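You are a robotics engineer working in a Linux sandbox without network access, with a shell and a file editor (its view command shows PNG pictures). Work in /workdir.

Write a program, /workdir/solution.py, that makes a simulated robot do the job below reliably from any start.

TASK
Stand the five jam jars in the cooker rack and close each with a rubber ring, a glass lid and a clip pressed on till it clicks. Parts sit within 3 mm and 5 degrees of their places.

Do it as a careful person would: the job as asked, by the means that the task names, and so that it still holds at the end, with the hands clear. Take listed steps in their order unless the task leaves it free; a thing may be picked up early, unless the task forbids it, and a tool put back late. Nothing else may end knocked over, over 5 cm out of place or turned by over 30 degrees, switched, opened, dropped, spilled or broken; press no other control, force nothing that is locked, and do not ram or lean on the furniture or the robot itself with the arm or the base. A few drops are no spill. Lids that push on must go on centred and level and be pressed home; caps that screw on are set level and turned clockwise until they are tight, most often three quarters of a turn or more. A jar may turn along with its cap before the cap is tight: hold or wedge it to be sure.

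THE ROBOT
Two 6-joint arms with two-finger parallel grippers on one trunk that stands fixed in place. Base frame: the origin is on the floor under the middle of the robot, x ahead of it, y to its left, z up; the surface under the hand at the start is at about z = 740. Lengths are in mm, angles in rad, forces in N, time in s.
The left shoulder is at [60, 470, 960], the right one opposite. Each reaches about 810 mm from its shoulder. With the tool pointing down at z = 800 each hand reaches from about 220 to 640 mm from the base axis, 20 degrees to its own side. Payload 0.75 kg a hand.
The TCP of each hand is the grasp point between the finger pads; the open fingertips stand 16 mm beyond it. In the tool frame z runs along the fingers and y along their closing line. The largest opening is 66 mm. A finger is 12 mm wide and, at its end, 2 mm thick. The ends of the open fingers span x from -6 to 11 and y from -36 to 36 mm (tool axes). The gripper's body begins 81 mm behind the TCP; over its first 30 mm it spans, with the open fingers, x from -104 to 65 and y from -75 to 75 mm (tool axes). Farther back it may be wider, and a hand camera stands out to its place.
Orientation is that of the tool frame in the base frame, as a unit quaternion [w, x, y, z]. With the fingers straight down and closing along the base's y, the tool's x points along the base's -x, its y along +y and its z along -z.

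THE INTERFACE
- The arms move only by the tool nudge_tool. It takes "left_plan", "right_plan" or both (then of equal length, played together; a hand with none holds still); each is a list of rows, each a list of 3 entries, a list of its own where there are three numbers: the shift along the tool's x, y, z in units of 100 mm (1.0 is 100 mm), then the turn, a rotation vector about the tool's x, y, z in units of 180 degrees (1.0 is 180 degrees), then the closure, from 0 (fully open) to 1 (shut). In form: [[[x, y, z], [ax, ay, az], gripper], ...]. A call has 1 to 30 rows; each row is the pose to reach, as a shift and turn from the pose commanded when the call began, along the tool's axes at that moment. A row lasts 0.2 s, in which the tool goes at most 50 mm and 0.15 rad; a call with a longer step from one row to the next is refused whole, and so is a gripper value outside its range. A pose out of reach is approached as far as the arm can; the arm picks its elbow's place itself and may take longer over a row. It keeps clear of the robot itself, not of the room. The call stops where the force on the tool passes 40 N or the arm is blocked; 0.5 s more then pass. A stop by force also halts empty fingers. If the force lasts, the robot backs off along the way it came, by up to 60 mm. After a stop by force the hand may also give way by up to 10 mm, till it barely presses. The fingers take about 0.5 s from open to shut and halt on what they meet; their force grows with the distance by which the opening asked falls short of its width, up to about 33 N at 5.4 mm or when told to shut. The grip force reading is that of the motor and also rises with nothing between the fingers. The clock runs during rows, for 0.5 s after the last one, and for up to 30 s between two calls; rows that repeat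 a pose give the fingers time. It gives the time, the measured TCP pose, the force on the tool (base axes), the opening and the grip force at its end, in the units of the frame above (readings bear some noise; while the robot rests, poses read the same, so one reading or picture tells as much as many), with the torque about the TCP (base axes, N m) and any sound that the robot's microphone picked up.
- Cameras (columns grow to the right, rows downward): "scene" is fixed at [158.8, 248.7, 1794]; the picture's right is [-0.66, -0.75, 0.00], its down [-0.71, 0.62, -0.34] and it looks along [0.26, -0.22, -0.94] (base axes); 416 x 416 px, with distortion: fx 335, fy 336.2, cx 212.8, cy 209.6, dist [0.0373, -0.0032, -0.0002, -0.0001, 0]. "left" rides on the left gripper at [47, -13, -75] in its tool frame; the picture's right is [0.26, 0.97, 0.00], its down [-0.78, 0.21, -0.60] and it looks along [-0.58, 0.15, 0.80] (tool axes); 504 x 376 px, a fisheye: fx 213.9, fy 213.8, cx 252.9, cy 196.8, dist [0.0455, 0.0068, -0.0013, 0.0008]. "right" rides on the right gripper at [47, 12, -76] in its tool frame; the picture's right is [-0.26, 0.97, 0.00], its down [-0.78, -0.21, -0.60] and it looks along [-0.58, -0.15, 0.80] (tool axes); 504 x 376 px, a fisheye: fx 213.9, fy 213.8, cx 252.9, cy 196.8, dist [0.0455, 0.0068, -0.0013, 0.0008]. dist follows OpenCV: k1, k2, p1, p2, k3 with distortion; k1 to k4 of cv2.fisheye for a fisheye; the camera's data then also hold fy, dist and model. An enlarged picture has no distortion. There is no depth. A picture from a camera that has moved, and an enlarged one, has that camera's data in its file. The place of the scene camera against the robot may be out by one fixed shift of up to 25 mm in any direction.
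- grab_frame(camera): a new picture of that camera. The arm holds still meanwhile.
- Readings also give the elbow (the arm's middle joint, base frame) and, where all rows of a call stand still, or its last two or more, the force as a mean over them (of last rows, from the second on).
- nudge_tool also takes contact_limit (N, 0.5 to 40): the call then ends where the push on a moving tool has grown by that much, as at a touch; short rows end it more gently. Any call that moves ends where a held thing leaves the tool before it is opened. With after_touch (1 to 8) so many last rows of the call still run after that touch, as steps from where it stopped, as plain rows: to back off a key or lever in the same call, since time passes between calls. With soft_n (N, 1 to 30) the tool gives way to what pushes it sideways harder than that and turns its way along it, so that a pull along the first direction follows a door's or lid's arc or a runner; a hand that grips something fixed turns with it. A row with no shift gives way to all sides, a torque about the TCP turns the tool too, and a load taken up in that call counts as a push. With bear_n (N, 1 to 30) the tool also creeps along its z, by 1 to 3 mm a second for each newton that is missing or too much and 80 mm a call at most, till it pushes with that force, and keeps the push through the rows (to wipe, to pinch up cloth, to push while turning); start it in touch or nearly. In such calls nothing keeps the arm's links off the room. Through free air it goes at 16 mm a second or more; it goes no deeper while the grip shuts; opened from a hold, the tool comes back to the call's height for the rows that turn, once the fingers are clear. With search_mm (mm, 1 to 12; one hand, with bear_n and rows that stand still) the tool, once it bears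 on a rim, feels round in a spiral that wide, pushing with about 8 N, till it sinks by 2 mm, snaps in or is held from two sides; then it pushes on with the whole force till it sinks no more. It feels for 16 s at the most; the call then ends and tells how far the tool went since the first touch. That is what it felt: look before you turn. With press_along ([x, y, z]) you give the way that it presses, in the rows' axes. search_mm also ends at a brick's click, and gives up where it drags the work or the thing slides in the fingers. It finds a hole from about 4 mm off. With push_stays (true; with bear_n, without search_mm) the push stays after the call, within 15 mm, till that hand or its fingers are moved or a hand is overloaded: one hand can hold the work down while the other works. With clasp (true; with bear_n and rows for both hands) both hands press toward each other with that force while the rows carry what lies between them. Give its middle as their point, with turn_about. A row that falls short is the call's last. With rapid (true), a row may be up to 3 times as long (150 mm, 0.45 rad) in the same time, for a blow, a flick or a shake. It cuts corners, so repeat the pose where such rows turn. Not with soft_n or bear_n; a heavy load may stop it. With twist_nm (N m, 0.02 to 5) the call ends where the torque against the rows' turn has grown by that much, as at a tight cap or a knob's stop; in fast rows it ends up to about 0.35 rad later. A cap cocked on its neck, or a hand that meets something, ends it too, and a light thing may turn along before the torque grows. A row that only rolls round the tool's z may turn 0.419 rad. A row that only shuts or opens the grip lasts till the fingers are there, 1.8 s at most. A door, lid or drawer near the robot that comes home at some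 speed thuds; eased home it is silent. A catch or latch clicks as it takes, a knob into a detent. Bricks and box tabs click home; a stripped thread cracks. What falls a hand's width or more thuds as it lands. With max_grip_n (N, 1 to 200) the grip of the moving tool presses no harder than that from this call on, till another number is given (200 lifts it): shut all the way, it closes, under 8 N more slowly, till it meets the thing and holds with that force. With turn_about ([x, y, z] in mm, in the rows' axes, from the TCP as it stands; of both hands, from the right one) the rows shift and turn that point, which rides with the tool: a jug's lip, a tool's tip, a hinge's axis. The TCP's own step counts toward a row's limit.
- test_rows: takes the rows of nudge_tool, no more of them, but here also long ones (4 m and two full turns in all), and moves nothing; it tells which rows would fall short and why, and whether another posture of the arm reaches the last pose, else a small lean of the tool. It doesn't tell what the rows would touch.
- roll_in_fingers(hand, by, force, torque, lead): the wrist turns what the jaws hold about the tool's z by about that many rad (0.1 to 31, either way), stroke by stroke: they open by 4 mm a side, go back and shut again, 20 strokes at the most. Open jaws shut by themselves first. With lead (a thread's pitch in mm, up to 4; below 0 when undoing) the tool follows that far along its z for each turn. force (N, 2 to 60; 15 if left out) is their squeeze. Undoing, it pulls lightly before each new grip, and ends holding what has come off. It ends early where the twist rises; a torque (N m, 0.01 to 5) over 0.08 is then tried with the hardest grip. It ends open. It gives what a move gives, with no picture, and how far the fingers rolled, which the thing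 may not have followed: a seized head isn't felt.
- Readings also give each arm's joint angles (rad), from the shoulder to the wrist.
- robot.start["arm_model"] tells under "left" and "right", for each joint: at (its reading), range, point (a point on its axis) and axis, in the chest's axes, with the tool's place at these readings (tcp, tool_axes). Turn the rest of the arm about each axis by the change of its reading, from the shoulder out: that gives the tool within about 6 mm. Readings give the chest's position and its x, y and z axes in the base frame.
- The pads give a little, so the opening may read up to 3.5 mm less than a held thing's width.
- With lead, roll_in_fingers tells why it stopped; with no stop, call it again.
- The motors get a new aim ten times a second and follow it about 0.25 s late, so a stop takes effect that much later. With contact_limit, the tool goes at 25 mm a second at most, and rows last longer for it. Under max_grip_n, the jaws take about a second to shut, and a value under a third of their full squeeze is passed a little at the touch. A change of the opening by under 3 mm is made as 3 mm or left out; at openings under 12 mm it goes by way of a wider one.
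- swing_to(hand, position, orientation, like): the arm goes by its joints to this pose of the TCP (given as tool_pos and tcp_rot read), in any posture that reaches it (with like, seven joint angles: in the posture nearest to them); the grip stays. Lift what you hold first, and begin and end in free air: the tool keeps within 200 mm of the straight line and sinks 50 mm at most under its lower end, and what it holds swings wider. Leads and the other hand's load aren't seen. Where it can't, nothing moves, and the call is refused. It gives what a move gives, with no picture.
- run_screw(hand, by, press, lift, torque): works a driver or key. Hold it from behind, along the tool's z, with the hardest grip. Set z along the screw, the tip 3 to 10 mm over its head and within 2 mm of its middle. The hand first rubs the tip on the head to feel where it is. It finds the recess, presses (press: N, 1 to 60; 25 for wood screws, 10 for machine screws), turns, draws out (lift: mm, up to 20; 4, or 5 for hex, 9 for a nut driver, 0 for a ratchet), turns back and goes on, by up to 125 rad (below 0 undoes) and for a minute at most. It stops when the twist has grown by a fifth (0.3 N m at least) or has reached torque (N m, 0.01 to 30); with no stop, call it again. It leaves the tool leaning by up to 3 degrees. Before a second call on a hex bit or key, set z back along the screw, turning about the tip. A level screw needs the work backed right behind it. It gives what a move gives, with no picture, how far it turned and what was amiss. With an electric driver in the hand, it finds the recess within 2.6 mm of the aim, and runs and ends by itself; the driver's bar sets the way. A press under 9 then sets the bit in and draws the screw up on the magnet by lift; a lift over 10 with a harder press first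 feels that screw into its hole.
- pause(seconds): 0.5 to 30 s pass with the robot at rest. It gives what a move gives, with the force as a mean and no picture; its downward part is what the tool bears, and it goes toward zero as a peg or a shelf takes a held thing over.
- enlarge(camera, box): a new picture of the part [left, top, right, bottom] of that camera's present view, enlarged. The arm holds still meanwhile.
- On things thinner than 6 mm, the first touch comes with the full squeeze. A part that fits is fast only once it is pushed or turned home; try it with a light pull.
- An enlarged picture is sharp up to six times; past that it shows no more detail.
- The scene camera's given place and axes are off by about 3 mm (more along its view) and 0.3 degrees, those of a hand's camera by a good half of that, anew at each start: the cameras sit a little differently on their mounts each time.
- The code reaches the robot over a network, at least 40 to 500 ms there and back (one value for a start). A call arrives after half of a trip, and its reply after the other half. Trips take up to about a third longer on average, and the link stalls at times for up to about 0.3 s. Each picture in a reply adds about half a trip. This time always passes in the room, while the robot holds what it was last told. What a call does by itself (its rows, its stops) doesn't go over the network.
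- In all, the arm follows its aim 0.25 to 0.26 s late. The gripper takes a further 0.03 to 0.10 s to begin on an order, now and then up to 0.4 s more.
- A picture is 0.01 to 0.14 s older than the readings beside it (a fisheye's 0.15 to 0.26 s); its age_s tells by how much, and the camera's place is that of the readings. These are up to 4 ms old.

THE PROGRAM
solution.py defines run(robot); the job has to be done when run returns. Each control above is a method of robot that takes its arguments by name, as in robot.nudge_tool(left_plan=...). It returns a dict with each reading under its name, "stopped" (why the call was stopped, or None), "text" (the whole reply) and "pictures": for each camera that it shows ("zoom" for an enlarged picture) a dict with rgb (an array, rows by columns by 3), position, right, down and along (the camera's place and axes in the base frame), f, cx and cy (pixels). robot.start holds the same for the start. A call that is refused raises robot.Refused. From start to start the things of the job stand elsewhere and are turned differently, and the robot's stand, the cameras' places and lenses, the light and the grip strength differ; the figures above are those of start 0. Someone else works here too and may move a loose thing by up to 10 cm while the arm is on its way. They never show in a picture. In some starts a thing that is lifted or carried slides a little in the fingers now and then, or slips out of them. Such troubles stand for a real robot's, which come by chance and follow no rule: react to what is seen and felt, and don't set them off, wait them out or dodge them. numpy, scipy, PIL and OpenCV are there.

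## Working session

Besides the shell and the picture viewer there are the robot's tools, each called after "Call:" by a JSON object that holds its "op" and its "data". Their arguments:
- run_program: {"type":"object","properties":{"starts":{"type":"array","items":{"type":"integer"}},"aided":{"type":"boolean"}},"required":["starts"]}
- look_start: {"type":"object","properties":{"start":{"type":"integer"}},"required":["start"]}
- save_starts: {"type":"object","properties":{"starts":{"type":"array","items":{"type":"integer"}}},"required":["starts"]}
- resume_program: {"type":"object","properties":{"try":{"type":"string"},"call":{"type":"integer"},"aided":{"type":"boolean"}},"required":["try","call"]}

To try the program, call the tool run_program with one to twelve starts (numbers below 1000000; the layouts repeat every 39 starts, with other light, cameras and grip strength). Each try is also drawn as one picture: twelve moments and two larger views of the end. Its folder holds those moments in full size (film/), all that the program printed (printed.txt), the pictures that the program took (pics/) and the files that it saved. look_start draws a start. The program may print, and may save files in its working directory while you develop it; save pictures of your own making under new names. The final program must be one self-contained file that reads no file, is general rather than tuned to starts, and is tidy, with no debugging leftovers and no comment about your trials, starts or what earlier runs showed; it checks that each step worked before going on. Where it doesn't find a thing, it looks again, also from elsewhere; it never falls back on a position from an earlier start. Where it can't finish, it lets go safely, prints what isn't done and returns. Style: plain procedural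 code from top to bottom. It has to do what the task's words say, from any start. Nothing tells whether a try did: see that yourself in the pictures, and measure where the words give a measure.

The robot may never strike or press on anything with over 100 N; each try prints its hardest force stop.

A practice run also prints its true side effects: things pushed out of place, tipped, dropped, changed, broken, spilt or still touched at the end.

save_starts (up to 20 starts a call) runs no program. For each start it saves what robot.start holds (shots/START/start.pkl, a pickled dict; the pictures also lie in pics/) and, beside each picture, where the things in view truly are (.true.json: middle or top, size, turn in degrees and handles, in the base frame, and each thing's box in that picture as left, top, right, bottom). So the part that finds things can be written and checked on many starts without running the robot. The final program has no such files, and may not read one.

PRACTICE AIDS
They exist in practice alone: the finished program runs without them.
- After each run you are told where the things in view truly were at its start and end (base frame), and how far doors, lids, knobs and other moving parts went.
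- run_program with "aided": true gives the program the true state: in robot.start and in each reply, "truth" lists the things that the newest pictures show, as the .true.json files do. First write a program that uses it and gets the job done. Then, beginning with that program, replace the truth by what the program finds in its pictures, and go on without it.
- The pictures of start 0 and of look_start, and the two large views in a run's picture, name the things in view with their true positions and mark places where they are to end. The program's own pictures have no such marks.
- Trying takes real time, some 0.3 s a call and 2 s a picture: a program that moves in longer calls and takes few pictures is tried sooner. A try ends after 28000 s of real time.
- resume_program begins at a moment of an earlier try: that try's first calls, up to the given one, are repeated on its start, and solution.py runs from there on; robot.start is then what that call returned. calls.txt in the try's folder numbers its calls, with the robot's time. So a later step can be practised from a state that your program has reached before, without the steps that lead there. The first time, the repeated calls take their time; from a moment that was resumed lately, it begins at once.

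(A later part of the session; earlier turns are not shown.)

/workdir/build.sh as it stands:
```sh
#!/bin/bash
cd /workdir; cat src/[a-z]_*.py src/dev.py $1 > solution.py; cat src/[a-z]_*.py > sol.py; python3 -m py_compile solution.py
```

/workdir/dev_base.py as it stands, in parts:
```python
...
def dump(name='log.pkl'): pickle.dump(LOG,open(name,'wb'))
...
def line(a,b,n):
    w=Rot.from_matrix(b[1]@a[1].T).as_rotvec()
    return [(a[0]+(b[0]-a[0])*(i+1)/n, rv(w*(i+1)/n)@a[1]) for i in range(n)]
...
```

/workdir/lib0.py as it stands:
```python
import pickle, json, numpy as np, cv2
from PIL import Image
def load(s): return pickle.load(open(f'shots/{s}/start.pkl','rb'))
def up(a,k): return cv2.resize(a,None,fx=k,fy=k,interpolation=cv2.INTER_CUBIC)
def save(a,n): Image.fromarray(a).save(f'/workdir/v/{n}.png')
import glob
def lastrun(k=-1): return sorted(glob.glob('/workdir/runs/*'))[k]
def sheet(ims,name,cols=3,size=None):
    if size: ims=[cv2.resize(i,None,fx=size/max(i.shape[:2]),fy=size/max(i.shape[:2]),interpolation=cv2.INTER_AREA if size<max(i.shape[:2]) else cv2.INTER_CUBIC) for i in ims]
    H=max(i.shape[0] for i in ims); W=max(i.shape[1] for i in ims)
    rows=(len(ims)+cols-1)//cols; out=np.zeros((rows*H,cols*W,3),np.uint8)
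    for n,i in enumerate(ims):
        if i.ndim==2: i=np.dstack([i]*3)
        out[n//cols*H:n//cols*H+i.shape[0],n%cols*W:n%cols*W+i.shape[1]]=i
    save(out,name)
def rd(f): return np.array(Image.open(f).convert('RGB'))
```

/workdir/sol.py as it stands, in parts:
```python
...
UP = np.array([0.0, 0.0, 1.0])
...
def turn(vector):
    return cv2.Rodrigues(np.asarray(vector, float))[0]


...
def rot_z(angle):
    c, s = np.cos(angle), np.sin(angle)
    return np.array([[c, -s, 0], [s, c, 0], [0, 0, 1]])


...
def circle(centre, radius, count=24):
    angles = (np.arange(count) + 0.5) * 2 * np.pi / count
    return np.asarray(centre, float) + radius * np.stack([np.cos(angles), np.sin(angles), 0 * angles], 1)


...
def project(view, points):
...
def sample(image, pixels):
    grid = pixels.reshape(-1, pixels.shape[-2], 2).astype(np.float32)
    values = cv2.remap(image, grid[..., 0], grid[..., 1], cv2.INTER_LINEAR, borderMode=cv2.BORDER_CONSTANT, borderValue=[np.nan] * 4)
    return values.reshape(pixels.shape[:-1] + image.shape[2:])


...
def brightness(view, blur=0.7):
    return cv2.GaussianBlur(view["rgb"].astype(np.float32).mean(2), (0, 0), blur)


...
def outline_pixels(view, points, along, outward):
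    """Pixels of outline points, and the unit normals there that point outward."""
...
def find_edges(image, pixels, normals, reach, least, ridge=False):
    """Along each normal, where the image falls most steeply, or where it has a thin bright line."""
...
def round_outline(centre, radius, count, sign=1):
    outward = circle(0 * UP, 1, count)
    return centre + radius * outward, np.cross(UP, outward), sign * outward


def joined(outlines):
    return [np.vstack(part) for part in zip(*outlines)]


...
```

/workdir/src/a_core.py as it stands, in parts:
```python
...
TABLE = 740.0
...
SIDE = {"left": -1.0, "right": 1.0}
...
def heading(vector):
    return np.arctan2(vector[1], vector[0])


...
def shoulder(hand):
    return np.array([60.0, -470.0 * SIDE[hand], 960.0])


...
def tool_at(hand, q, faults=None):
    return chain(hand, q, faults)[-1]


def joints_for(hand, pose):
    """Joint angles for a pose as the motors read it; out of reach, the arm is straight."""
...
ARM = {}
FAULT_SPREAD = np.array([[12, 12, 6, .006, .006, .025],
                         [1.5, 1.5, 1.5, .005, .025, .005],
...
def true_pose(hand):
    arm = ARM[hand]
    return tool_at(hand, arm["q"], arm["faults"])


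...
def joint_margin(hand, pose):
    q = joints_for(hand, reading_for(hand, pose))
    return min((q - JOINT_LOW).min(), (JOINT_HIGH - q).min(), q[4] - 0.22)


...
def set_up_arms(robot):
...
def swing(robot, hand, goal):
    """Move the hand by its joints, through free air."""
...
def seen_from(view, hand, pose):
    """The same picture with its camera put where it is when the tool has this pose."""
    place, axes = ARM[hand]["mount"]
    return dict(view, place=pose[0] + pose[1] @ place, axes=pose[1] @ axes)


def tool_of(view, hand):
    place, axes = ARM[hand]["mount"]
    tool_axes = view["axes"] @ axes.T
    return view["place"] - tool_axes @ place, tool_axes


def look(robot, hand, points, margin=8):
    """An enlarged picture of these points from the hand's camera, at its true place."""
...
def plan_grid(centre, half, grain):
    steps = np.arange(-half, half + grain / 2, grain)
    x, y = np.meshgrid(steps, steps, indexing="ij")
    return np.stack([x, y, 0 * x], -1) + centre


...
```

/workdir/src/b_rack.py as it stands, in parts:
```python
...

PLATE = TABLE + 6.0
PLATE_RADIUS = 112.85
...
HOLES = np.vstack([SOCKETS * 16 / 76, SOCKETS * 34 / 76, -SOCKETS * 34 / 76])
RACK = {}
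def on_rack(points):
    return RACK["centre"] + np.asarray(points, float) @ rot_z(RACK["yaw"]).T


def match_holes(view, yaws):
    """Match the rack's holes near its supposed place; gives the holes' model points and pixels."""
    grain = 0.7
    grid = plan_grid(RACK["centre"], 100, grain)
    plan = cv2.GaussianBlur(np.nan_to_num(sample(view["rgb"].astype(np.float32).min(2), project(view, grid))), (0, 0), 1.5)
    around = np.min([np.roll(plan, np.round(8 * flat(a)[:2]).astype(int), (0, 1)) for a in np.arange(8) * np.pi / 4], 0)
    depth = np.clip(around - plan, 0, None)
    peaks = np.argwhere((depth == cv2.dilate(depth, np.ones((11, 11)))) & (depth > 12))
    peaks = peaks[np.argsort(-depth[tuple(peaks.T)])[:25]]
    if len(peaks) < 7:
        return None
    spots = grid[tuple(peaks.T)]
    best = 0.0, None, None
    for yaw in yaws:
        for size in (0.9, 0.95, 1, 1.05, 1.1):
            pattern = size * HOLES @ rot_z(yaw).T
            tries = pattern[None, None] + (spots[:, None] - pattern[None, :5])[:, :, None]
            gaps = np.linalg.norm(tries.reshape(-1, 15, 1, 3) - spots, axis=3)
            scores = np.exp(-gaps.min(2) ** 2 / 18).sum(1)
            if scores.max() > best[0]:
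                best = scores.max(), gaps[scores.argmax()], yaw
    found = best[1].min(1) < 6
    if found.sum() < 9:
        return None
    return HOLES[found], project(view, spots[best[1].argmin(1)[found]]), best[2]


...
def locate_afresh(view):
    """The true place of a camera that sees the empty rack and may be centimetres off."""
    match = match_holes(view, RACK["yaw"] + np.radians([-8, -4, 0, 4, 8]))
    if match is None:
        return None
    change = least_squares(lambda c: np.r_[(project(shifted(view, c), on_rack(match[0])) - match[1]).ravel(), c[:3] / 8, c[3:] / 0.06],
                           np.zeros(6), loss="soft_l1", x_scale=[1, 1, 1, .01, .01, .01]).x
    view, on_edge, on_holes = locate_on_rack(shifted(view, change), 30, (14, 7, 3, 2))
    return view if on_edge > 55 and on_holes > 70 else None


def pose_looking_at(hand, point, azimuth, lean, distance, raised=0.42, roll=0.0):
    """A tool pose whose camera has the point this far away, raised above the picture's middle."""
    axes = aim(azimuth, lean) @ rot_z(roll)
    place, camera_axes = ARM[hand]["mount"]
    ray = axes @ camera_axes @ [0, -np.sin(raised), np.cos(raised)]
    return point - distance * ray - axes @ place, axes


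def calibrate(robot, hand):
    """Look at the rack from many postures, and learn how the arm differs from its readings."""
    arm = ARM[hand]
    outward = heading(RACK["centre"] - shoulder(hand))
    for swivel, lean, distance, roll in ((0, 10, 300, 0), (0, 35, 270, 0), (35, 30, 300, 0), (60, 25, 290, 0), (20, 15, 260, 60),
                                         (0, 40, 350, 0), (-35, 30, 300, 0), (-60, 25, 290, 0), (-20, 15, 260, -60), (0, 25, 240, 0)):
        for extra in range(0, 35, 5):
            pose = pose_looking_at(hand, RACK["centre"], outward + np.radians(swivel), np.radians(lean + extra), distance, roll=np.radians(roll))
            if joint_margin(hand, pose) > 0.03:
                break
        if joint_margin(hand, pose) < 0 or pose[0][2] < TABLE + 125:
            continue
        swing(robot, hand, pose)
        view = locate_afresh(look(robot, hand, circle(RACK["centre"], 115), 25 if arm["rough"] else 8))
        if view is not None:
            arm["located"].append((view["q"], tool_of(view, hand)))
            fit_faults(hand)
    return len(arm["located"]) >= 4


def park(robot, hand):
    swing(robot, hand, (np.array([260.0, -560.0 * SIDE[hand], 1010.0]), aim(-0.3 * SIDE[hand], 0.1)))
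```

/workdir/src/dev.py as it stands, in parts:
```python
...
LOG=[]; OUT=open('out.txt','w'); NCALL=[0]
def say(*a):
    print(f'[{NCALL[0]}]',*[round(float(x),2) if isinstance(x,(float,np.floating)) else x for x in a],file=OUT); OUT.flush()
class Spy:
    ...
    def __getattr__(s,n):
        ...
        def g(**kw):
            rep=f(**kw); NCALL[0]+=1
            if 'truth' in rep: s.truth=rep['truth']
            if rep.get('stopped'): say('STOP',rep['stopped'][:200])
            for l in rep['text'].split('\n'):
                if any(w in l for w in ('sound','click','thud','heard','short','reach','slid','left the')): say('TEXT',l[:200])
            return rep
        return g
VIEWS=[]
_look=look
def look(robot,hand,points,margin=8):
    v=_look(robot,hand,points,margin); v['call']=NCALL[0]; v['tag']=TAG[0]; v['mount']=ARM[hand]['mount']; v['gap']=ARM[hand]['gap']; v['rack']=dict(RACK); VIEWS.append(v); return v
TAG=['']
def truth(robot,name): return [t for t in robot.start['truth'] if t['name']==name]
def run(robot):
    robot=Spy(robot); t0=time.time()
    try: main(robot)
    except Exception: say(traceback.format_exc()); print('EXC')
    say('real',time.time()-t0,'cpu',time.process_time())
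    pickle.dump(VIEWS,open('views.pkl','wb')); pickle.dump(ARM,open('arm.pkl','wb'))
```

View /workdir/v/a.png

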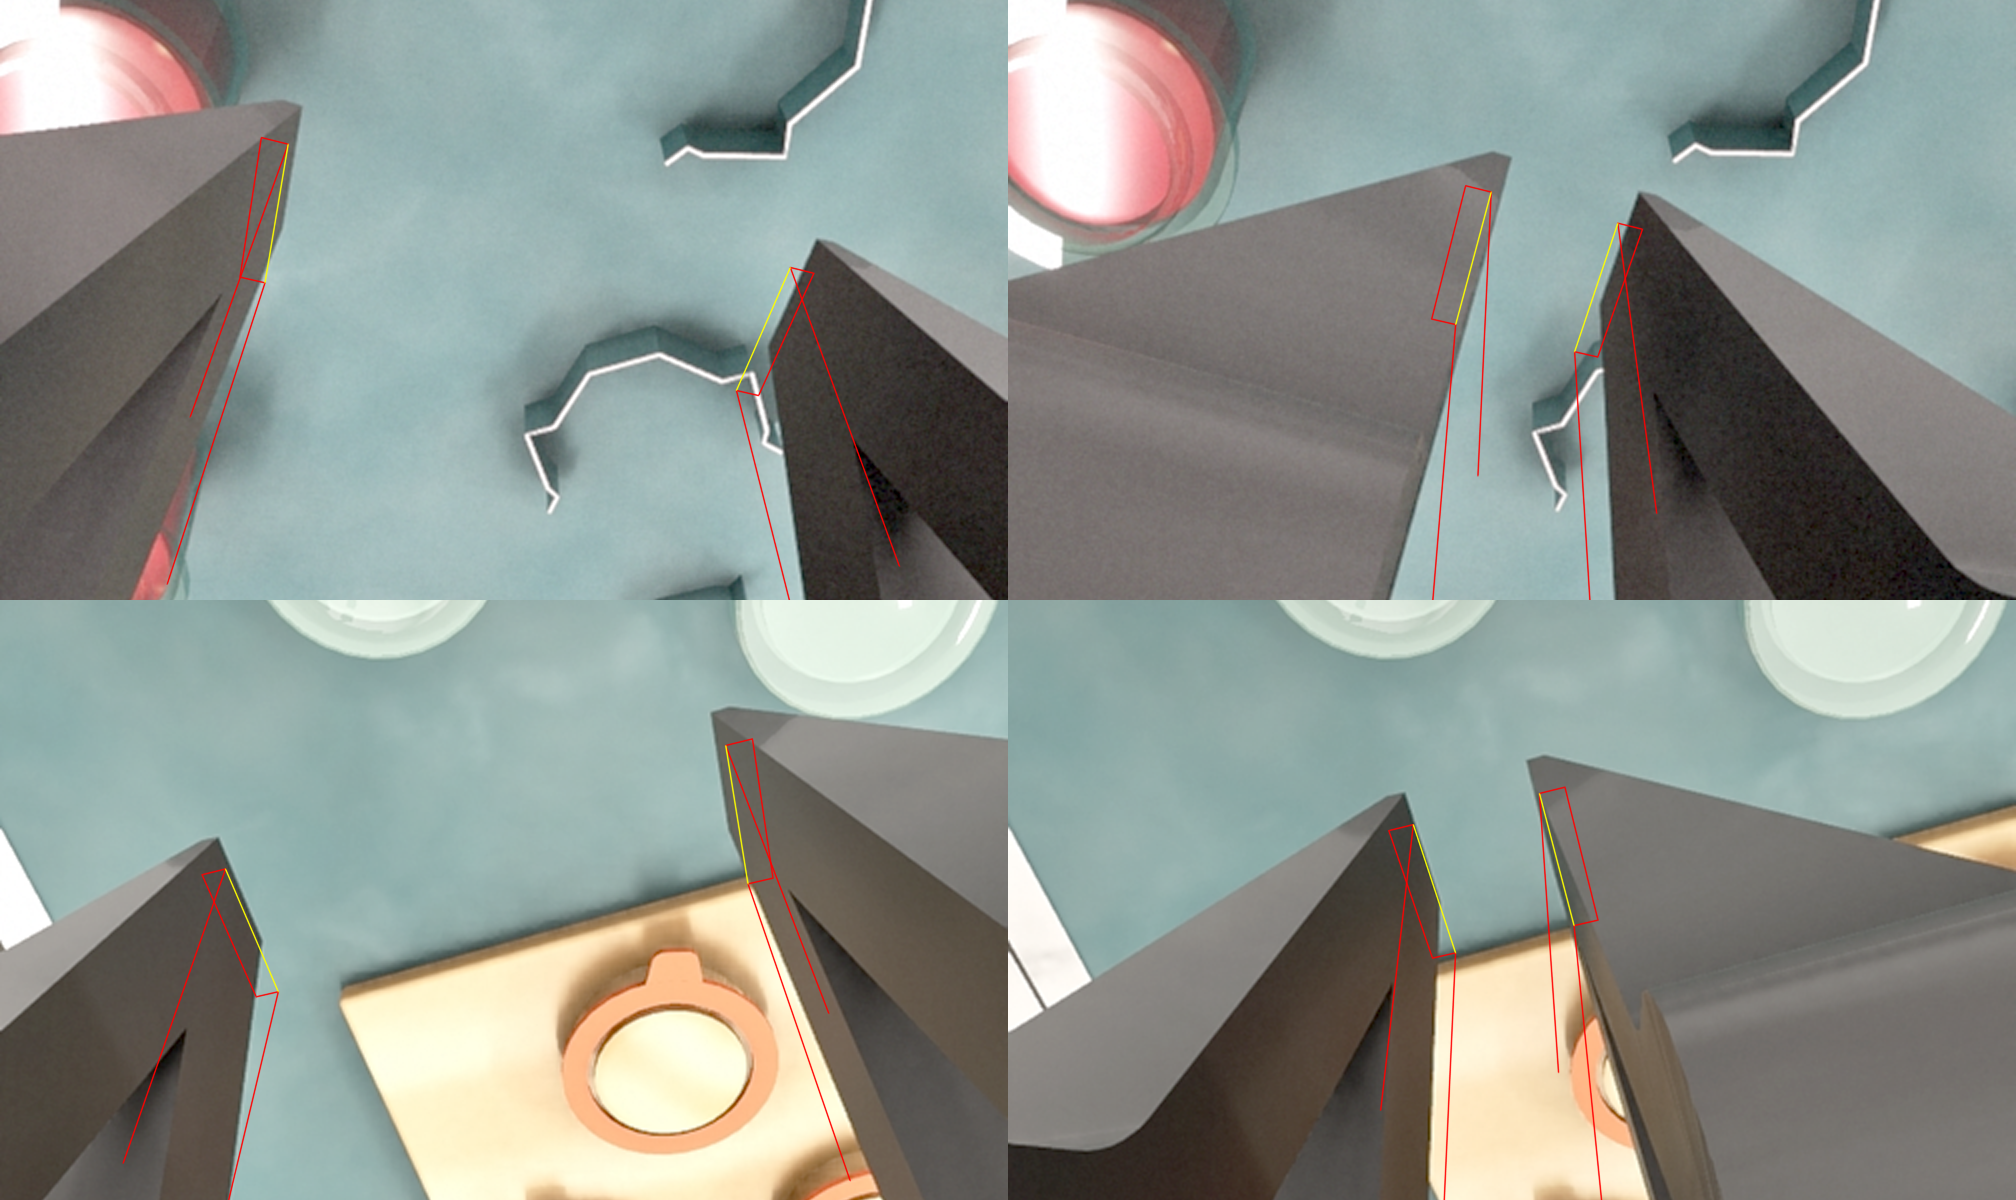

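```bash
cd /workdir && cat > geo5.py <<'E'
import pickle
from sol import *
from lib0 import *
np.set_printoptions(precision=2,suppress=True,linewidth=200)
V=pickle.load(open('runs/010_start6/views.pkl','rb'))
D={'lA':[(38,-1,302,106),(38,1,819,239),(39,-1,504,157),(39,1,631,191)],'lB':[(38,-1,283,228),(38,1,768,346),(39,1,592,302)],
'rA':[(42,-1,219,237),(42,1,711,112),(43,-1,397,192),(43,1,519,160)],'rB':[(42,-1,263,343),(42,1,729,231),(43,-1,432,300)]}
for k,obs in D.items():
    def res(x):
        out=[]
        for i,s,u,w in obs:
            v=V[i]; t=dict(v,place=v['mount'][0],axes=v['mount'][1])
            out+=list(project(t,[x[0],x[1]+s*(v['gap']/2+x[3]),x[2]])-[(u-.5)/2,(w+200-.5)/2])
        return out
    r=least_squares(res,[6,0,16,0]); print(k,r.x,r.fun)
E
OMP_NUM_THREADS=1 timeout 500 python3 geo5.py
```

```text
lA [ 9.93  0.52 13.77 -0.16] [-0.39  0.71  0.01 -0.97  0.07  0.61  0.33 -0.42]
lB [-0.26  0.6  14.49 -0.19] [-0.19  0.81  0.25 -1.05 -0.04  0.18]
rA [ 7.77 -0.34 18.39 -0.1 ] [-0.08 -0.41  0.09  0.27 -0.09 -0.26  0.07  0.38]
rB [-2.18 -0.42 18.12 -0.18] [-0.18 -0.78  0.02  0.09  0.16  0.67]
```

```bash
cd /workdir && cat > geo6.py <<'E'
import pickle
from sol import *
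from lib0 import *
np.set_printoptions(precision=2,suppress=True,linewidth=200)
V=pickle.load(open('runs/010_start6/views.pkl','rb')); A=pickle.load(open('runs/010_start6/arm.pkl','rb'))
for h in A: print(h,A[h]['faults'][4:,:3].ravel(),A[h]['faults'][4:,:3].sum(0),A[h]['mount'][0])
ids=[37,38,41,42]
def segs(x,s,g):
    y=s*(g/2-0.15)
    Ap=np.array([9,y,16]); B=np.array([x[0],y,16]); B2=np.array([x[1],y,-10]); C=np.array([x[2],y+s*x[3],14]); C2=np.array([x[4],y+s*x[5],0])
    return [(Ap,B,[0,-s,0]),(B,B2,[0,-s,0]),(C,C2,[1,0,1])]
def outl(x,v):
    off=x[6:9] if v['hand']=='left' else x[9:12]; P=[];Al=[];O=[]
    for s in (-1,1):
        for a,b,o in segs(x,s,v['gap']):
            t=np.linspace(.12,.88,10)[:,None]; P.append(a+(b-a)*t+off); Al.append(np.tile((b-a)/np.linalg.norm(b-a),(10,1))); O.append(np.tile(o,(10,1)))
    return np.vstack(P),np.vstack(Al),np.vstack(O)
x=np.array([-1,-6,9.5,3,11,10, 1,.5,-2,-1,-.4,2.])
for reach in (25,12,6,3,3):
    obs=[]
    for i in ids:
        v=V[i]; t=dict(v,place=v['mount'][0],axes=v['mount'][1]); p,a,o=outl(x,v); px,n=outline_pixels(t,p,a,o); e,g=find_edges(-brightness(v),px,n,reach,8); obs.append((v,t,e,g,n))
    def res(x): return np.r_[np.hstack([((project(t,outl(x,v)[0])-e)*n).sum(1)[g] for v,t,e,g,n in obs]),(x[6:9]+x[9:12])*.5]
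    r=least_squares(res,x,loss='cauchy',f_scale=max(.4,reach/6)); x=r.x; print(x,np.median(abs(r.fun)),len(r.fun))
ims=[]
for v,t,e,g,n in obs:
    im=up(np.uint8(255*(v['rgb']/255.)**0.55),2)
    for p in project(t,outl(x,v)[0]): cv2.circle(im,tuple(np.int32(p*2+.5)),2,(255,0,0),-1)
    ims.append(im[200:900])
sheet(ims,'a',2,800)
E
OMP_NUM_THREADS=1 timeout 500 python3 geo6.py
```

```text
left [ 0.07 -0.1  -0.14 -0.18 -0.06  0.3  -1.11 -0.73  0.53] [-1.22 -0.89  0.69] [ 46.71 -13.33 -75.21]
right [-0.29  0.17 -0.03 -0.17  0.09 -0.67  0.77  0.41 -1.19] [ 0.3   0.66 -1.89] [ 46.79  12.26 -75.91]
[-1.31 -5.36  5.59 10.95 -0.65 34.3   0.71  0.36 -1.61 -1.03 -0.32  2.16] 1.2294195882810888 208
[ -1.43  -5.71  -9.18  41.73 -42.68 126.54   0.94   0.46  -1.56  -0.82  -0.4    2.3 ] 0.7542705983336233 172
[   -1.46    -5.56   185.08   429.94   647.18 -1115.67     0.73     0.54    -1.5     -0.71    -0.43     2.4 ] 0.33093263098154646 151
[     -1.4       -5.54  -55409.06   13860.5   -80651.45 -106798.35       0.75       0.56      -1.47      -0.75      -0.46       2.41] 0.21989100665572547 134
[      -1.41       -5.54 -2213755.66  2823747.69  -563295.3   -684966.02        0.74        0.56       -1.46       -0.74       -0.46        2.41] 0.24457028975067518 132
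```

View /workdir/v/a.png

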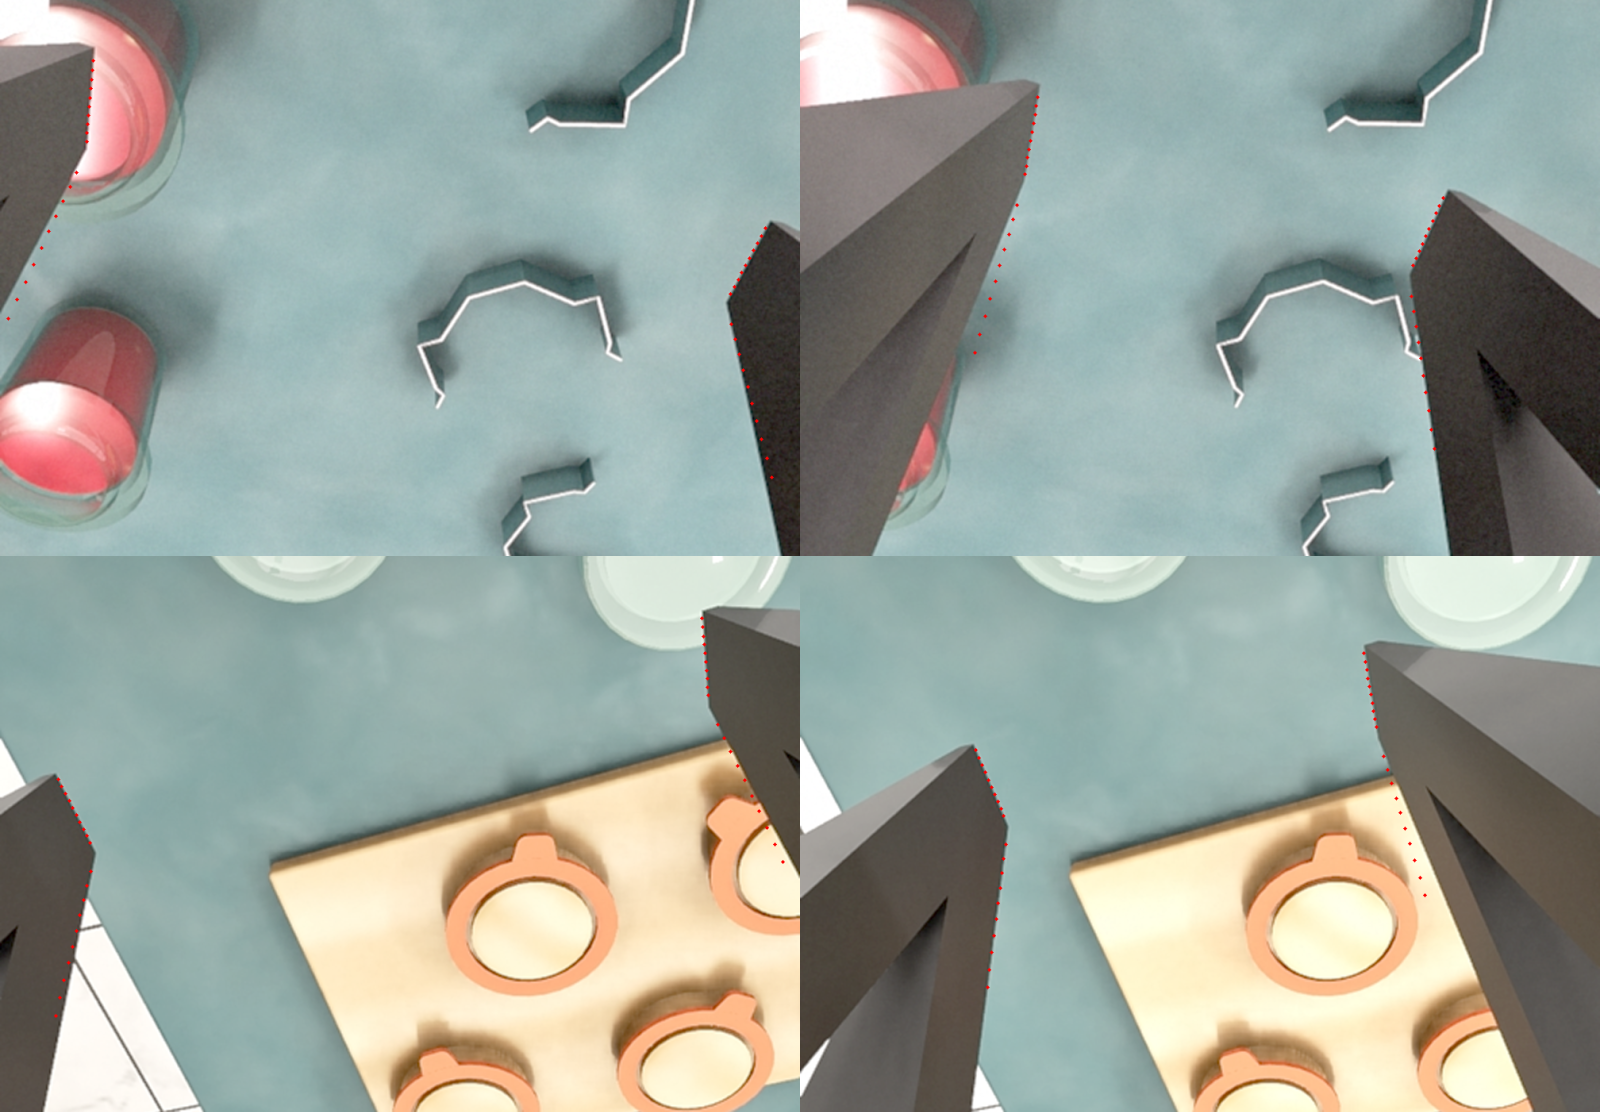

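```bash
cd /workdir && python3 - <<'E'
s=open('geo6.py').read()
s=s.replace("B2=np.array([x[1],y,-10]); C=np.array([x[2],y+s*x[3],14]); C2=np.array([x[4],y+s*x[5],0])","B2=np.array([x[1],y+s*x[2],-10]); C=np.array([9+x[3],y+s*1.5,16]); C2=np.array([x[4],y+s*x[5],0])")
s=s.replace("[-1,-6,9.5,3,11,10,","[-1.4,-6,1.,0,11,8,").replace("(x[6:9]+x[9:12])*.5]","(x[6:9]+x[9:12])*.5,x[3]*5]")
open('geo6.py','w').write(s)
E
OMP_NUM_THREADS=1 timeout 500 python3 geo6.py
```

```text
left [ 0.07 -0.1  -0.14 -0.18 -0.06  0.3  -1.11 -0.73  0.53] [-1.22 -0.89  0.69] [ 46.71 -13.33 -75.21]
right [-0.29  0.17 -0.03 -0.17  0.09 -0.67  0.77  0.41 -1.19] [ 0.3   0.66 -1.89] [ 46.79  12.26 -75.91]
[-1.47 -9.9   2.4  -0.    0.46 29.03  0.82  0.52 -1.46 -0.96 -0.48  2.38] 0.32388612111948856 217
[ -1.2  -10.52   2.66  -0.01 -54.02 141.46   0.67   0.54  -1.46  -1.07  -0.48   2.43] 0.2286017327762749 185
[ -1.37 -10.84   2.72  -0.   -53.4  126.     0.85   0.55  -1.47  -0.85  -0.49   2.45] 0.17379314061091783 158
[  -1.34  -10.89    2.74   -0.    500.58 -924.81    0.86    0.55   -1.46   -0.86   -0.49    2.46] 0.1848167428767472 160
[   -1.34   -10.89     2.74    -0.   -2091.39 -3422.82     0.86     0.55    -1.46    -0.86    -0.49     2.46] 0.1913685680881386 158
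```

View /workdir/v/a.png

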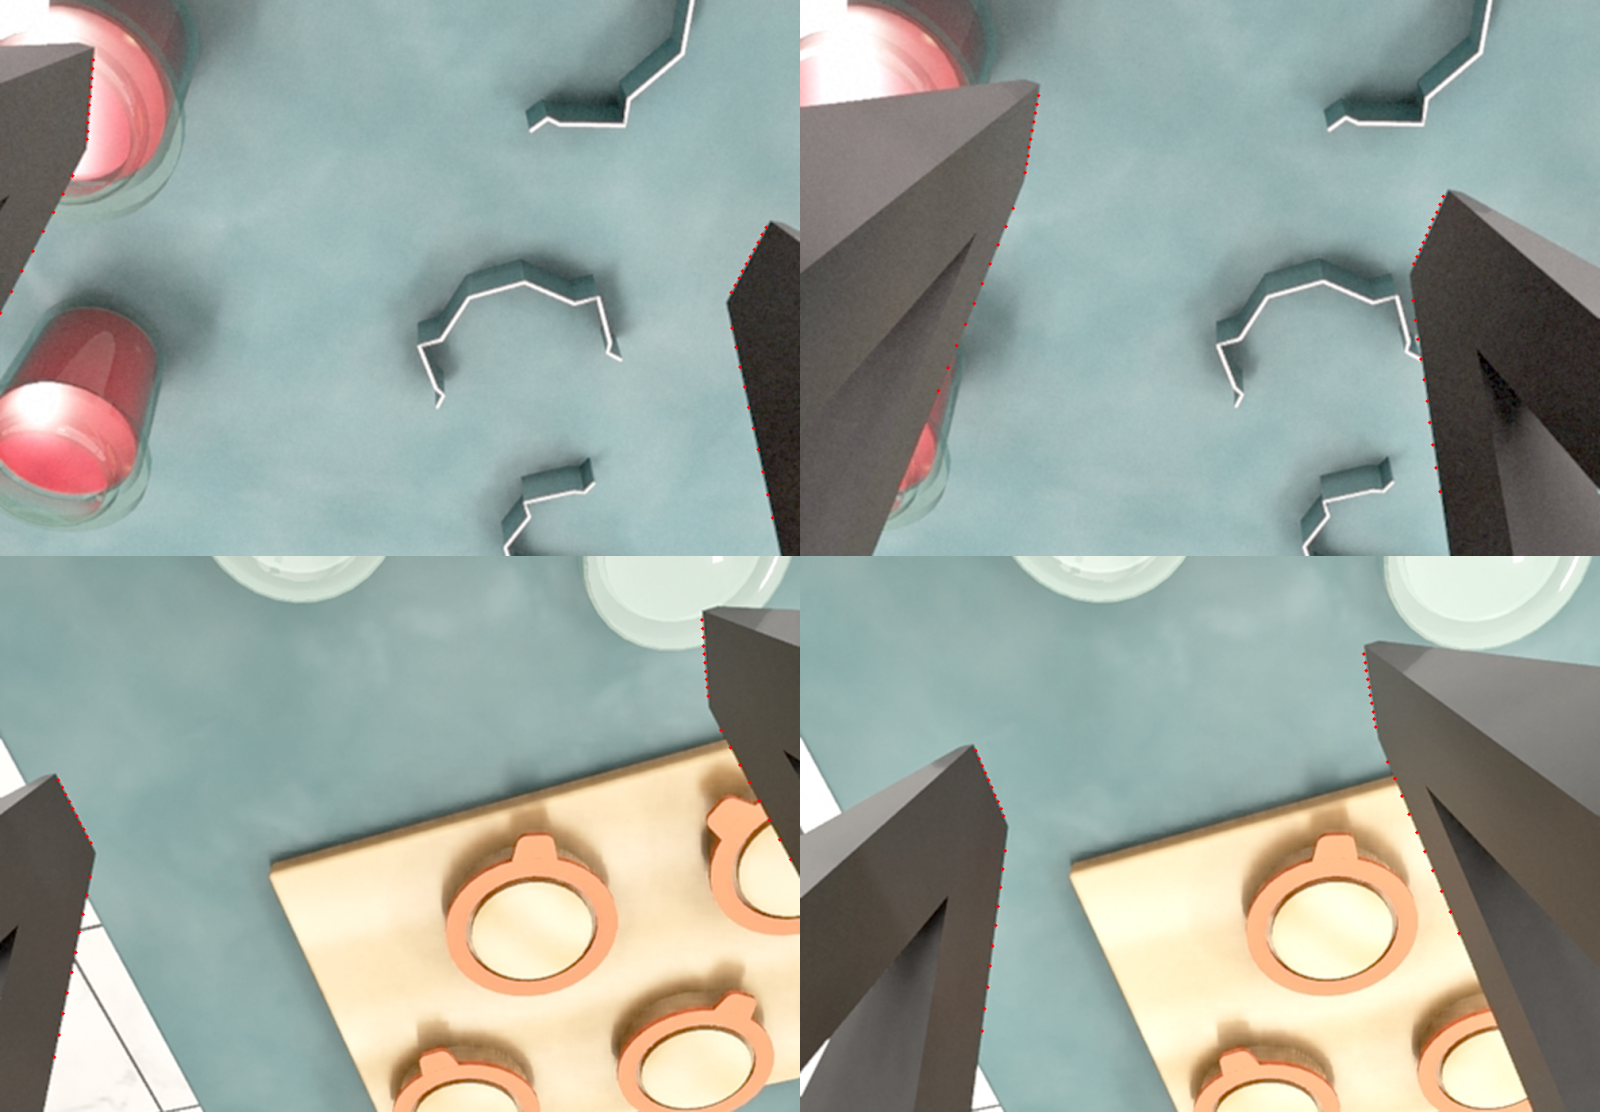

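```bash
cd /workdir && sed -i 's/^PLATE = TABLE + 6.0/PLATE = TABLE + 8.0/' src/b_rack.py && cat > src/c_parts.py <<'E'


# ---------------------------------------------------------------- the parts and how they look

HEIGHT = {"jar": 66.0, "ring": 2.0, "lid": 11.0, "clip": 14.0}
FLANGE = 60.0
CIRCLES = {"jar": [(22.2, 49), (28, 60), (17.4, 66), (19, 66), (20.4, 60), (28, 54.5)],
           "ring": [(28, 2), (21.2, 2)],
           "lid": [(27.9, 10), (21.4, 5), (26.8, 11), (27.9, 0)]}
# A clip lying on its edge: x runs from the shoulders toward the arch, y from leg to leg.
CLIP_HALF = np.array([[-26.3, 31.6], [-21.75, 27.8], [-18.3, 29.4], [0, 29.4], [0, 21.8], [12.5, 9.0]])
CLIP_LINE = np.vstack([CLIP_HALF, CLIP_HALF[::-1] * [1, -1]])


def line_outline(corners, spacing):
    points, along = [], []
    for a, b in zip(corners[:-1], corners[1:]):
        length = np.linalg.norm(b - a)
        count = max(1, int(length / spacing))
        points += [a + (b - a) * (k + 1) / (count + 1) for k in range(count)]
        along += [(b - a) / length] * count
    return np.array(points), np.array(along)


def outline_of(kind):
    """Points on a part's edges, in its own frame, and the edges' directions there."""
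    if kind == "clip":
        return line_outline(np.c_[CLIP_LINE, [HEIGHT["clip"]] * len(CLIP_LINE)], 1.2)
    return joined([round_outline(height * UP, radius, 72)[:2] for radius, height in CIRCLES[kind]])


def log_colours(view, blur=0.8):
    return np.log(cv2.GaussianBlur(view["rgb"].astype(np.float32), (0, 0), blur) + 20)


def moved(pose, change):
    """A pose after a shift and a turn along its own axes."""
    return pose[0] + pose[1] @ change[:3], pose[1] @ turn(change[3:])


def placed(pose, points):
    return pose[0] + np.asarray(points, float) @ pose[1].T


def fit_outline(view, outline, pose, spread, thin=False):
    """The pose, within about spread of the given one, at which the outline lies best on the picture's edges.

    With thin, the outline is a thin bright line. Also gives the share of the outline that was found.
    """
    image, (points, along) = log_colours(view), outline
    spread = np.asarray(spread, float)
    trials = np.random.default_rng(1).uniform(-1, 1, (2500, 6))
    trials[0] = 0
    total, rows = np.zeros(6), np.arange(len(points))[:, None]
    for scale in (1, 0.6, 0.35, 0.2, 0.1, 0.05, 0.025):
        pixels, normals = outline_pixels(view, placed(pose, points), along @ pose[1].T, 0 * along)
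        slope = np.stack([((project(view, placed(moved(pose, 0.01 * move), points)) - pixels) * normals).sum(1) * 100
                          for move in np.diag(spread * scale)], 1)
        shifts = slope @ trials.T
        reach = int(min(abs(shifts).max(), 150)) + 8
        values = sample(image, pixels[:, None] + normals[:, None] * np.arange(-reach, reach + 0.1, 0.5)[None, :, None])
        if thin:
            side = int(round(1.6 * view["f"] / np.linalg.norm(pose[0] - view["place"]) + 2))
            grey = values.mean(2)
            strength = np.clip(grey - np.maximum(np.roll(grey, side, 1), np.roll(grey, -side, 1)), 0, None)
        else:
            strength = np.linalg.norm(np.roll(values, 2, 1) - np.roll(values, -2, 1), axis=2) / 1.7
        strength = np.nan_to_num(strength / (strength + 0.08)).astype(np.float32)
        smooth = cv2.GaussianBlur(strength, (0, 0), sigmaX=max(0.7, shifts.std() / 4), sigmaY=1e-3)
        scores = smooth[rows, np.clip(np.round(2 * (shifts + reach)).astype(int), 0, 4 * reach)].mean(0)
        scores -= 0.004 * ((total + trials * scale) ** 2 * (spread > 0)).sum(1)
        best = trials[np.argsort(-scores)[:5]].mean(0) * scale
        pose, total = moved(pose, best * spread), total + best
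    return pose, float((strength[:, 2 * reach - 1:2 * reach + 2].max(1) > 0.4).mean())
E
./build.sh exp/e1.py; cat > t1.py <<'E'
import pickle,time
from sol import *
from lib0 import *
np.set_printoptions(precision=2,suppress=True,linewidth=200)
V=pickle.load(open('runs/010_start6/views.pkl','rb'))
rng=np.random.default_rng(0)
for kind,p,yaw in (('jar',[321.2,234.2,738.5],0),('lid',[318.5,-169.3,738],0),('ring',[537,-291.7,757.8],0),('clip',[297.3,115.4,738.5],np.radians(-54))):
  for v in V:
    if v['tag']!=kind: continue
    out=[]
    t=time.time()
    for k in range(4):
        pose,q=fit_outline(v,outline_of(kind),(np.array(p)+np.r_[rng.uniform(-3,3,2),0],rot_z(yaw+rng.uniform(-.08,.08))),[4,4,0,0,0,.12*(kind=='clip')],thin=kind=='clip')
        out.append(np.r_[(pose[0]-p)[:2],q])
    pose,q=fit_outline(v,outline_of(kind),(np.array(p)+rng.uniform(-2,2,3),rot_z(yaw)@turn(rng.uniform(-.08,.08,3))),[3,3,3,.12,.12,.12*(kind=='clip')],thin=kind=='clip')
    print(kind,np.ravel(out),'|',pose[0]-p,np.degrees(pose[1][:2,2]),round(q,2),round((time.time()-t)/5,2))
E
OMP_NUM_THREADS=1 timeout 500 python3 t1.py
```

```text
jar [-0.   -0.02  0.86 -0.04  0.01  0.84  0.   -0.03  0.85 -0.06  0.01  0.85] | [ 0.28 -0.43 -0.74] [-0.1  0.3] 0.87 0.12
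jar [-0.26  0.12  0.83 -0.25  0.11  0.82 -0.25  0.13  0.84 -0.23  0.11  0.82] | [-0.56  0.05 -0.34] [0.45 0.1 ] 0.85 0.1
jar [-0.02 -0.05  0.83 -0.07 -0.08  0.83 -0.04 -0.01  0.82 -0.01 -0.01  0.84] | [-0.81  0.7   0.3 ] [ 0.71 -0.41] 0.84 0.12
jar [0.08 0.11 0.97 0.06 0.15 0.98 0.09 0.13 0.97 0.02 0.14 0.97] | [-0.43  0.09 -0.79] [0.44 0.05] 0.97 0.1
lid [0.02 0.17 0.84 0.02 0.15 0.84 0.01 0.15 0.82 0.01 0.14 0.83] | [ 0.01  0.15 -0.04] [ 0.09 -0.06] 0.83 0.06
lid [0.09 0.18 0.82 0.11 0.21 0.83 0.09 0.15 0.81 0.08 0.24 0.82] | [ 0.07  0.24 -0.03] [ 0.17 -0.25] 0.82 0.06
lid [-0.22 -0.16  0.85 -0.25 -0.17  0.85 -0.23 -0.14  0.85 -0.23 -0.18  0.85] | [-0.22 -0.14 -0.08] [ 0.01 -0.11] 0.84 0.06
ring [-0.27  0.15  0.97 -0.31  0.15  0.97 -0.3   0.16  0.96 -0.32  0.13  0.97] | [-0.21  0.12 -0.32] [-0.19 -0.06] 0.96 0.03
ring [-0.15 -0.17  0.99 -0.19 -0.2   0.97 -0.17 -0.19  0.99 -0.13 -0.15  0.97] | [-0.01 -0.15 -0.22] [0.07 0.07] 0.99 0.03
ring [ 0.24 -0.24  0.96  0.28 -0.26  0.96  0.27 -0.24  0.96  0.25 -0.23  0.96] | [ 0.14 -0.29  0.11] [ 0.24 -0.07] 0.96 0.03
ring [-0.36 -0.01  0.97 -0.34 -0.04  0.97 -0.38 -0.04  0.97 -0.37 -0.04  0.97] | [-0.36 -0.03 -0.05] [-0.03 -0.25] 0.97 0.03
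clip [-0.37 -0.39  1.   -0.36 -0.41  1.   -0.36 -0.4   1.   -0.29 -0.34  1.  ] | [-0.11 -0.29  0.36] [-1.73 -0.08] 1.0 0.02
clip [-0.12 -0.11  0.96 -0.16 -0.17  0.96 -0.12 -0.18  0.96 -0.07 -0.16  0.96] | [-0.82 -0.19  0.87] [0.35 0.08] 0.96 0.02
clip [-0.   -0.36  0.99  0.06 -0.26  0.99 -0.   -0.36  0.99  0.02 -0.32  0.99] | [-0.09 -0.22  0.12] [0.54 0.23] 0.99 0.02
clip [ 0.06 -0.34  1.    0.05 -0.35  1.    0.09 -0.33  1.    0.09 -0.36  1.  ] | [ 0.07 -0.37  0.6 ] [-0.19  0.06] 1.0 0.02
clip [-0.04 -0.06  0.93 -0.02 -0.07  0.93 -0.04 -0.07  0.93  0.01 -0.04  0.93] | [0.32 0.34 1.55] [-0.29 -0.42] 0.93 0.02
```

```bash
cd /workdir && python3 - <<'E'
s=open('src/b_rack.py').read()
s=s.replace('''def match_holes(view, yaws):
    """Match the rack's holes near its supposed place; gives the holes' model points and pixels."""
    grain = 0.7
    grid = plan_grid(RACK["centre"], 100, grain)''','''def match_holes(view, near, within, yaws):
    """Match the rack's holes near a point; gives their model points, where they seem to be, and the rack's yaw."""
    grid = plan_grid(near, within, 0.7)''')
s=s.replace("return HOLES[found], project(view, spots[best[1].argmin(1)[found]]), best[2]","return HOLES[found], spots[best[1].argmin(1)[found]], best[2]")
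s=s.replace('''match_holes(view, RACK["yaw"] + np.radians([-8, -4, 0, 4, 8]))''','''match_holes(view, RACK["centre"], 110, RACK["yaw"] + np.radians([-12, -8, -4, 0, 4, 8, 12]))''')
s=s.replace("on_rack(match[0])) - match[1]).ravel()","on_rack(match[0])) - project(view, match[1])).ravel()")
s=s.replace('''def calibrate(robot, hand):''','''def vantage(hand, point, distance, swivel=0.0, lean=0.15, raised=0.42, roll=0.0):
    """The most upright pose in easy reach from which the hand's camera sees the point, or None."""
    azimuth = heading(point - shoulder(hand)) + swivel
    for lean in np.r_[np.arange(lean, 1.0, 0.09), np.arange(lean, -0.3, -0.09)]:
        pose = pose_looking_at(hand, point, azimuth, lean, distance, raised, roll)
        if joint_margin(hand, pose) > 0.05:
            return pose
    return None


def find_rack(robot):
    """Look over the table's middle till the rack's pattern of holes shows."""
    for hand, x, y in (("left", 480, 0), ("right", 480, 0), ("left", 480, 180), ("right", 480, -180), ("left", 360, 0), ("right", 600, 0)):
        spot = np.array([x, y, PLATE])
        swing(robot, hand, vantage(hand, spot, 340, lean=0.3))
        match = match_holes(look(robot, hand, circle(spot, 190)), spot, 200, np.radians(np.arange(-126, -54, 4)))
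        if match is not None:
            RACK.update(centre=(match[1] - match[0] @ rot_z(match[2]).T).mean(0), yaw=match[2])
            return hand
        park(robot, hand)
    return None


def measure_fingers(robot, hand):
    """See where the open fingertips truly are against the camera, and put the TCP there."""
    arm = ARM[hand]
    outlines = [line_outline(np.array([[9, s * 32.85, 16], [-1.35, s * 32.85, 16], [-10.9, s * 35.6, -10]]), 0.8) for s in (-1, 1)]
    view = look(robot, hand, placed(true_pose(hand), joined(outlines)[0]), 20)
    view = seen_from(view, hand, (0 * UP, np.eye(3)))
    (shift, _), found = fit_outline(view, joined(outlines), (-arm["faults"][6, :3], np.eye(3)), [3, 3, 4, 0, 0, 0])
    if found > 0.6:
        arm["mount"] = arm["mount"][0] - shift, arm["mount"][1]
        arm["located"] = [(q, (placed(seen, shift), seen[1])) for q, seen in arm["located"]]
        arm["faults"][6, :3] += shift
    return found > 0.6


def calibrate(robot, hand):''')
s=s.replace('''        for extra in range(0, 35, 5):
            pose = pose_looking_at(hand, RACK["centre"], outward + np.radians(swivel), np.radians(lean + extra), distance, roll=np.radians(roll))
            if joint_margin(hand, pose) > 0.03:
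                break
        if joint_margin(hand, pose) < 0 or pose[0][2] < TABLE + 125:
            continue''','''        pose = vantage(hand, RACK["centre"], distance, np.radians(swivel), np.radians(lean), roll=np.radians(roll))
        if pose is None or pose[0][2] < TABLE + 125:
            continue''').replace('''    outward = heading(RACK["centre"] - shoulder(hand))\n''','')
open('src/b_rack.py','w').write(s)
s=open('src/a_core.py').read()
s=s.replace("[[12, 12, 6, .006, .006, .025],","[[40, 40, 8, .006, .006, .08],")
open('src/a_core.py','w').write(s)
s=open('src/dev.py').read()
s=s.replace("            if 'truth' in rep:","            if 'left_tool_pos' in rep and n!='enlarge': LOG.append(dict(n=n,call=NCALL[0],hands=[h for h in SIDE if h+'_plan' in kw or kw.get('hand')==h],rep={k:v for k,v in rep.items() if k not in ('pictures','truth','text')}))\n            if 'truth' in rep:")
s=s.replace("VIEWS=[]","""_send=send
def send(robot,hand,poses,closures=None,**o):
    n=len(LOG); r=_send(robot,hand,poses,closures,**o); LOG[-1]['cmd']=[joints_for(hand,p) for p in poses]; LOG[-1]['hand']=hand; LOG[-1]['q']=ARM[hand]['q']; LOG[-1]['tag']=TAG[0]; return r
def keep(name='state'):
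    pickle.dump((ARM,RACK,globals().get('PARTS'),NCALL[0]),open(f'{name}_{NCALL[0]}.pkl','wb')); say('kept',name)
def restore(robot,path):
    a,r,p,n=pickle.load(open(path,'rb')); ARM.update(a); RACK.update(r); NCALL[0]=n
    if p is not None: PARTS[:]=p
VIEWS=[]""").replace("v['rack']=dict(RACK);","v['rack']=dict(RACK); v['tool']=tool_of(v,hand);").replace("pickle.dump(ARM,open('arm.pkl','wb'))","pickle.dump(ARM,open('arm.pkl','wb')); pickle.dump(LOG,open('log.pkl','wb'))")
open('src/dev.py','w').write(s)
E
cat > exp/e2.py <<'E'
def main(robot):
    set_up_arms(robot); park(robot,'right'); park(robot,'left')
    TAG[0]='find'; first=find_rack(robot); say(first,RACK, [ (t['centre'],t['yaw']) for t in truth(robot,'cooker rack')])
    for h in (first,'left' if first=='right' else 'right'):
        TAG[0]='cal'; calibrate(robot,h); say(h,len(ARM[h]['located']),np.abs([ (tool_at(h,q,ARM[h]['faults'])[0]-s[0]) for q,s in ARM[h]['located']]).max(0), ARM[h]['faults'][0,:3],ARM[h]['faults'][0,5]*57)
        park(robot,h); TAG[0]='finger'; f=ARM[h]['faults'][6,:3].copy(); ok=measure_fingers(robot,h); say('fingers',ok,f,ARM[h]['faults'][6,:3]-f)
    TAG[0]='survey'
    for h in SIDE:
        for x,y in ((330,450),(330,270),(330,90),(520,90),(520,270),(520,450),(710,450),(710,270),(710,90)):
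            spot=np.array([x,-SIDE[h]*y,TABLE]); pose=vantage(h,spot,330,raised=.5,lean=0.15 if x<700 else .5)
            if pose is None: say('none',x,y); continue
            swing(robot,h,pose); look(robot,h,circle(spot+10*UP,145))
        park(robot,h)
    keep()
E
./build.sh exp/e2.py
```

```text
(no output)
```

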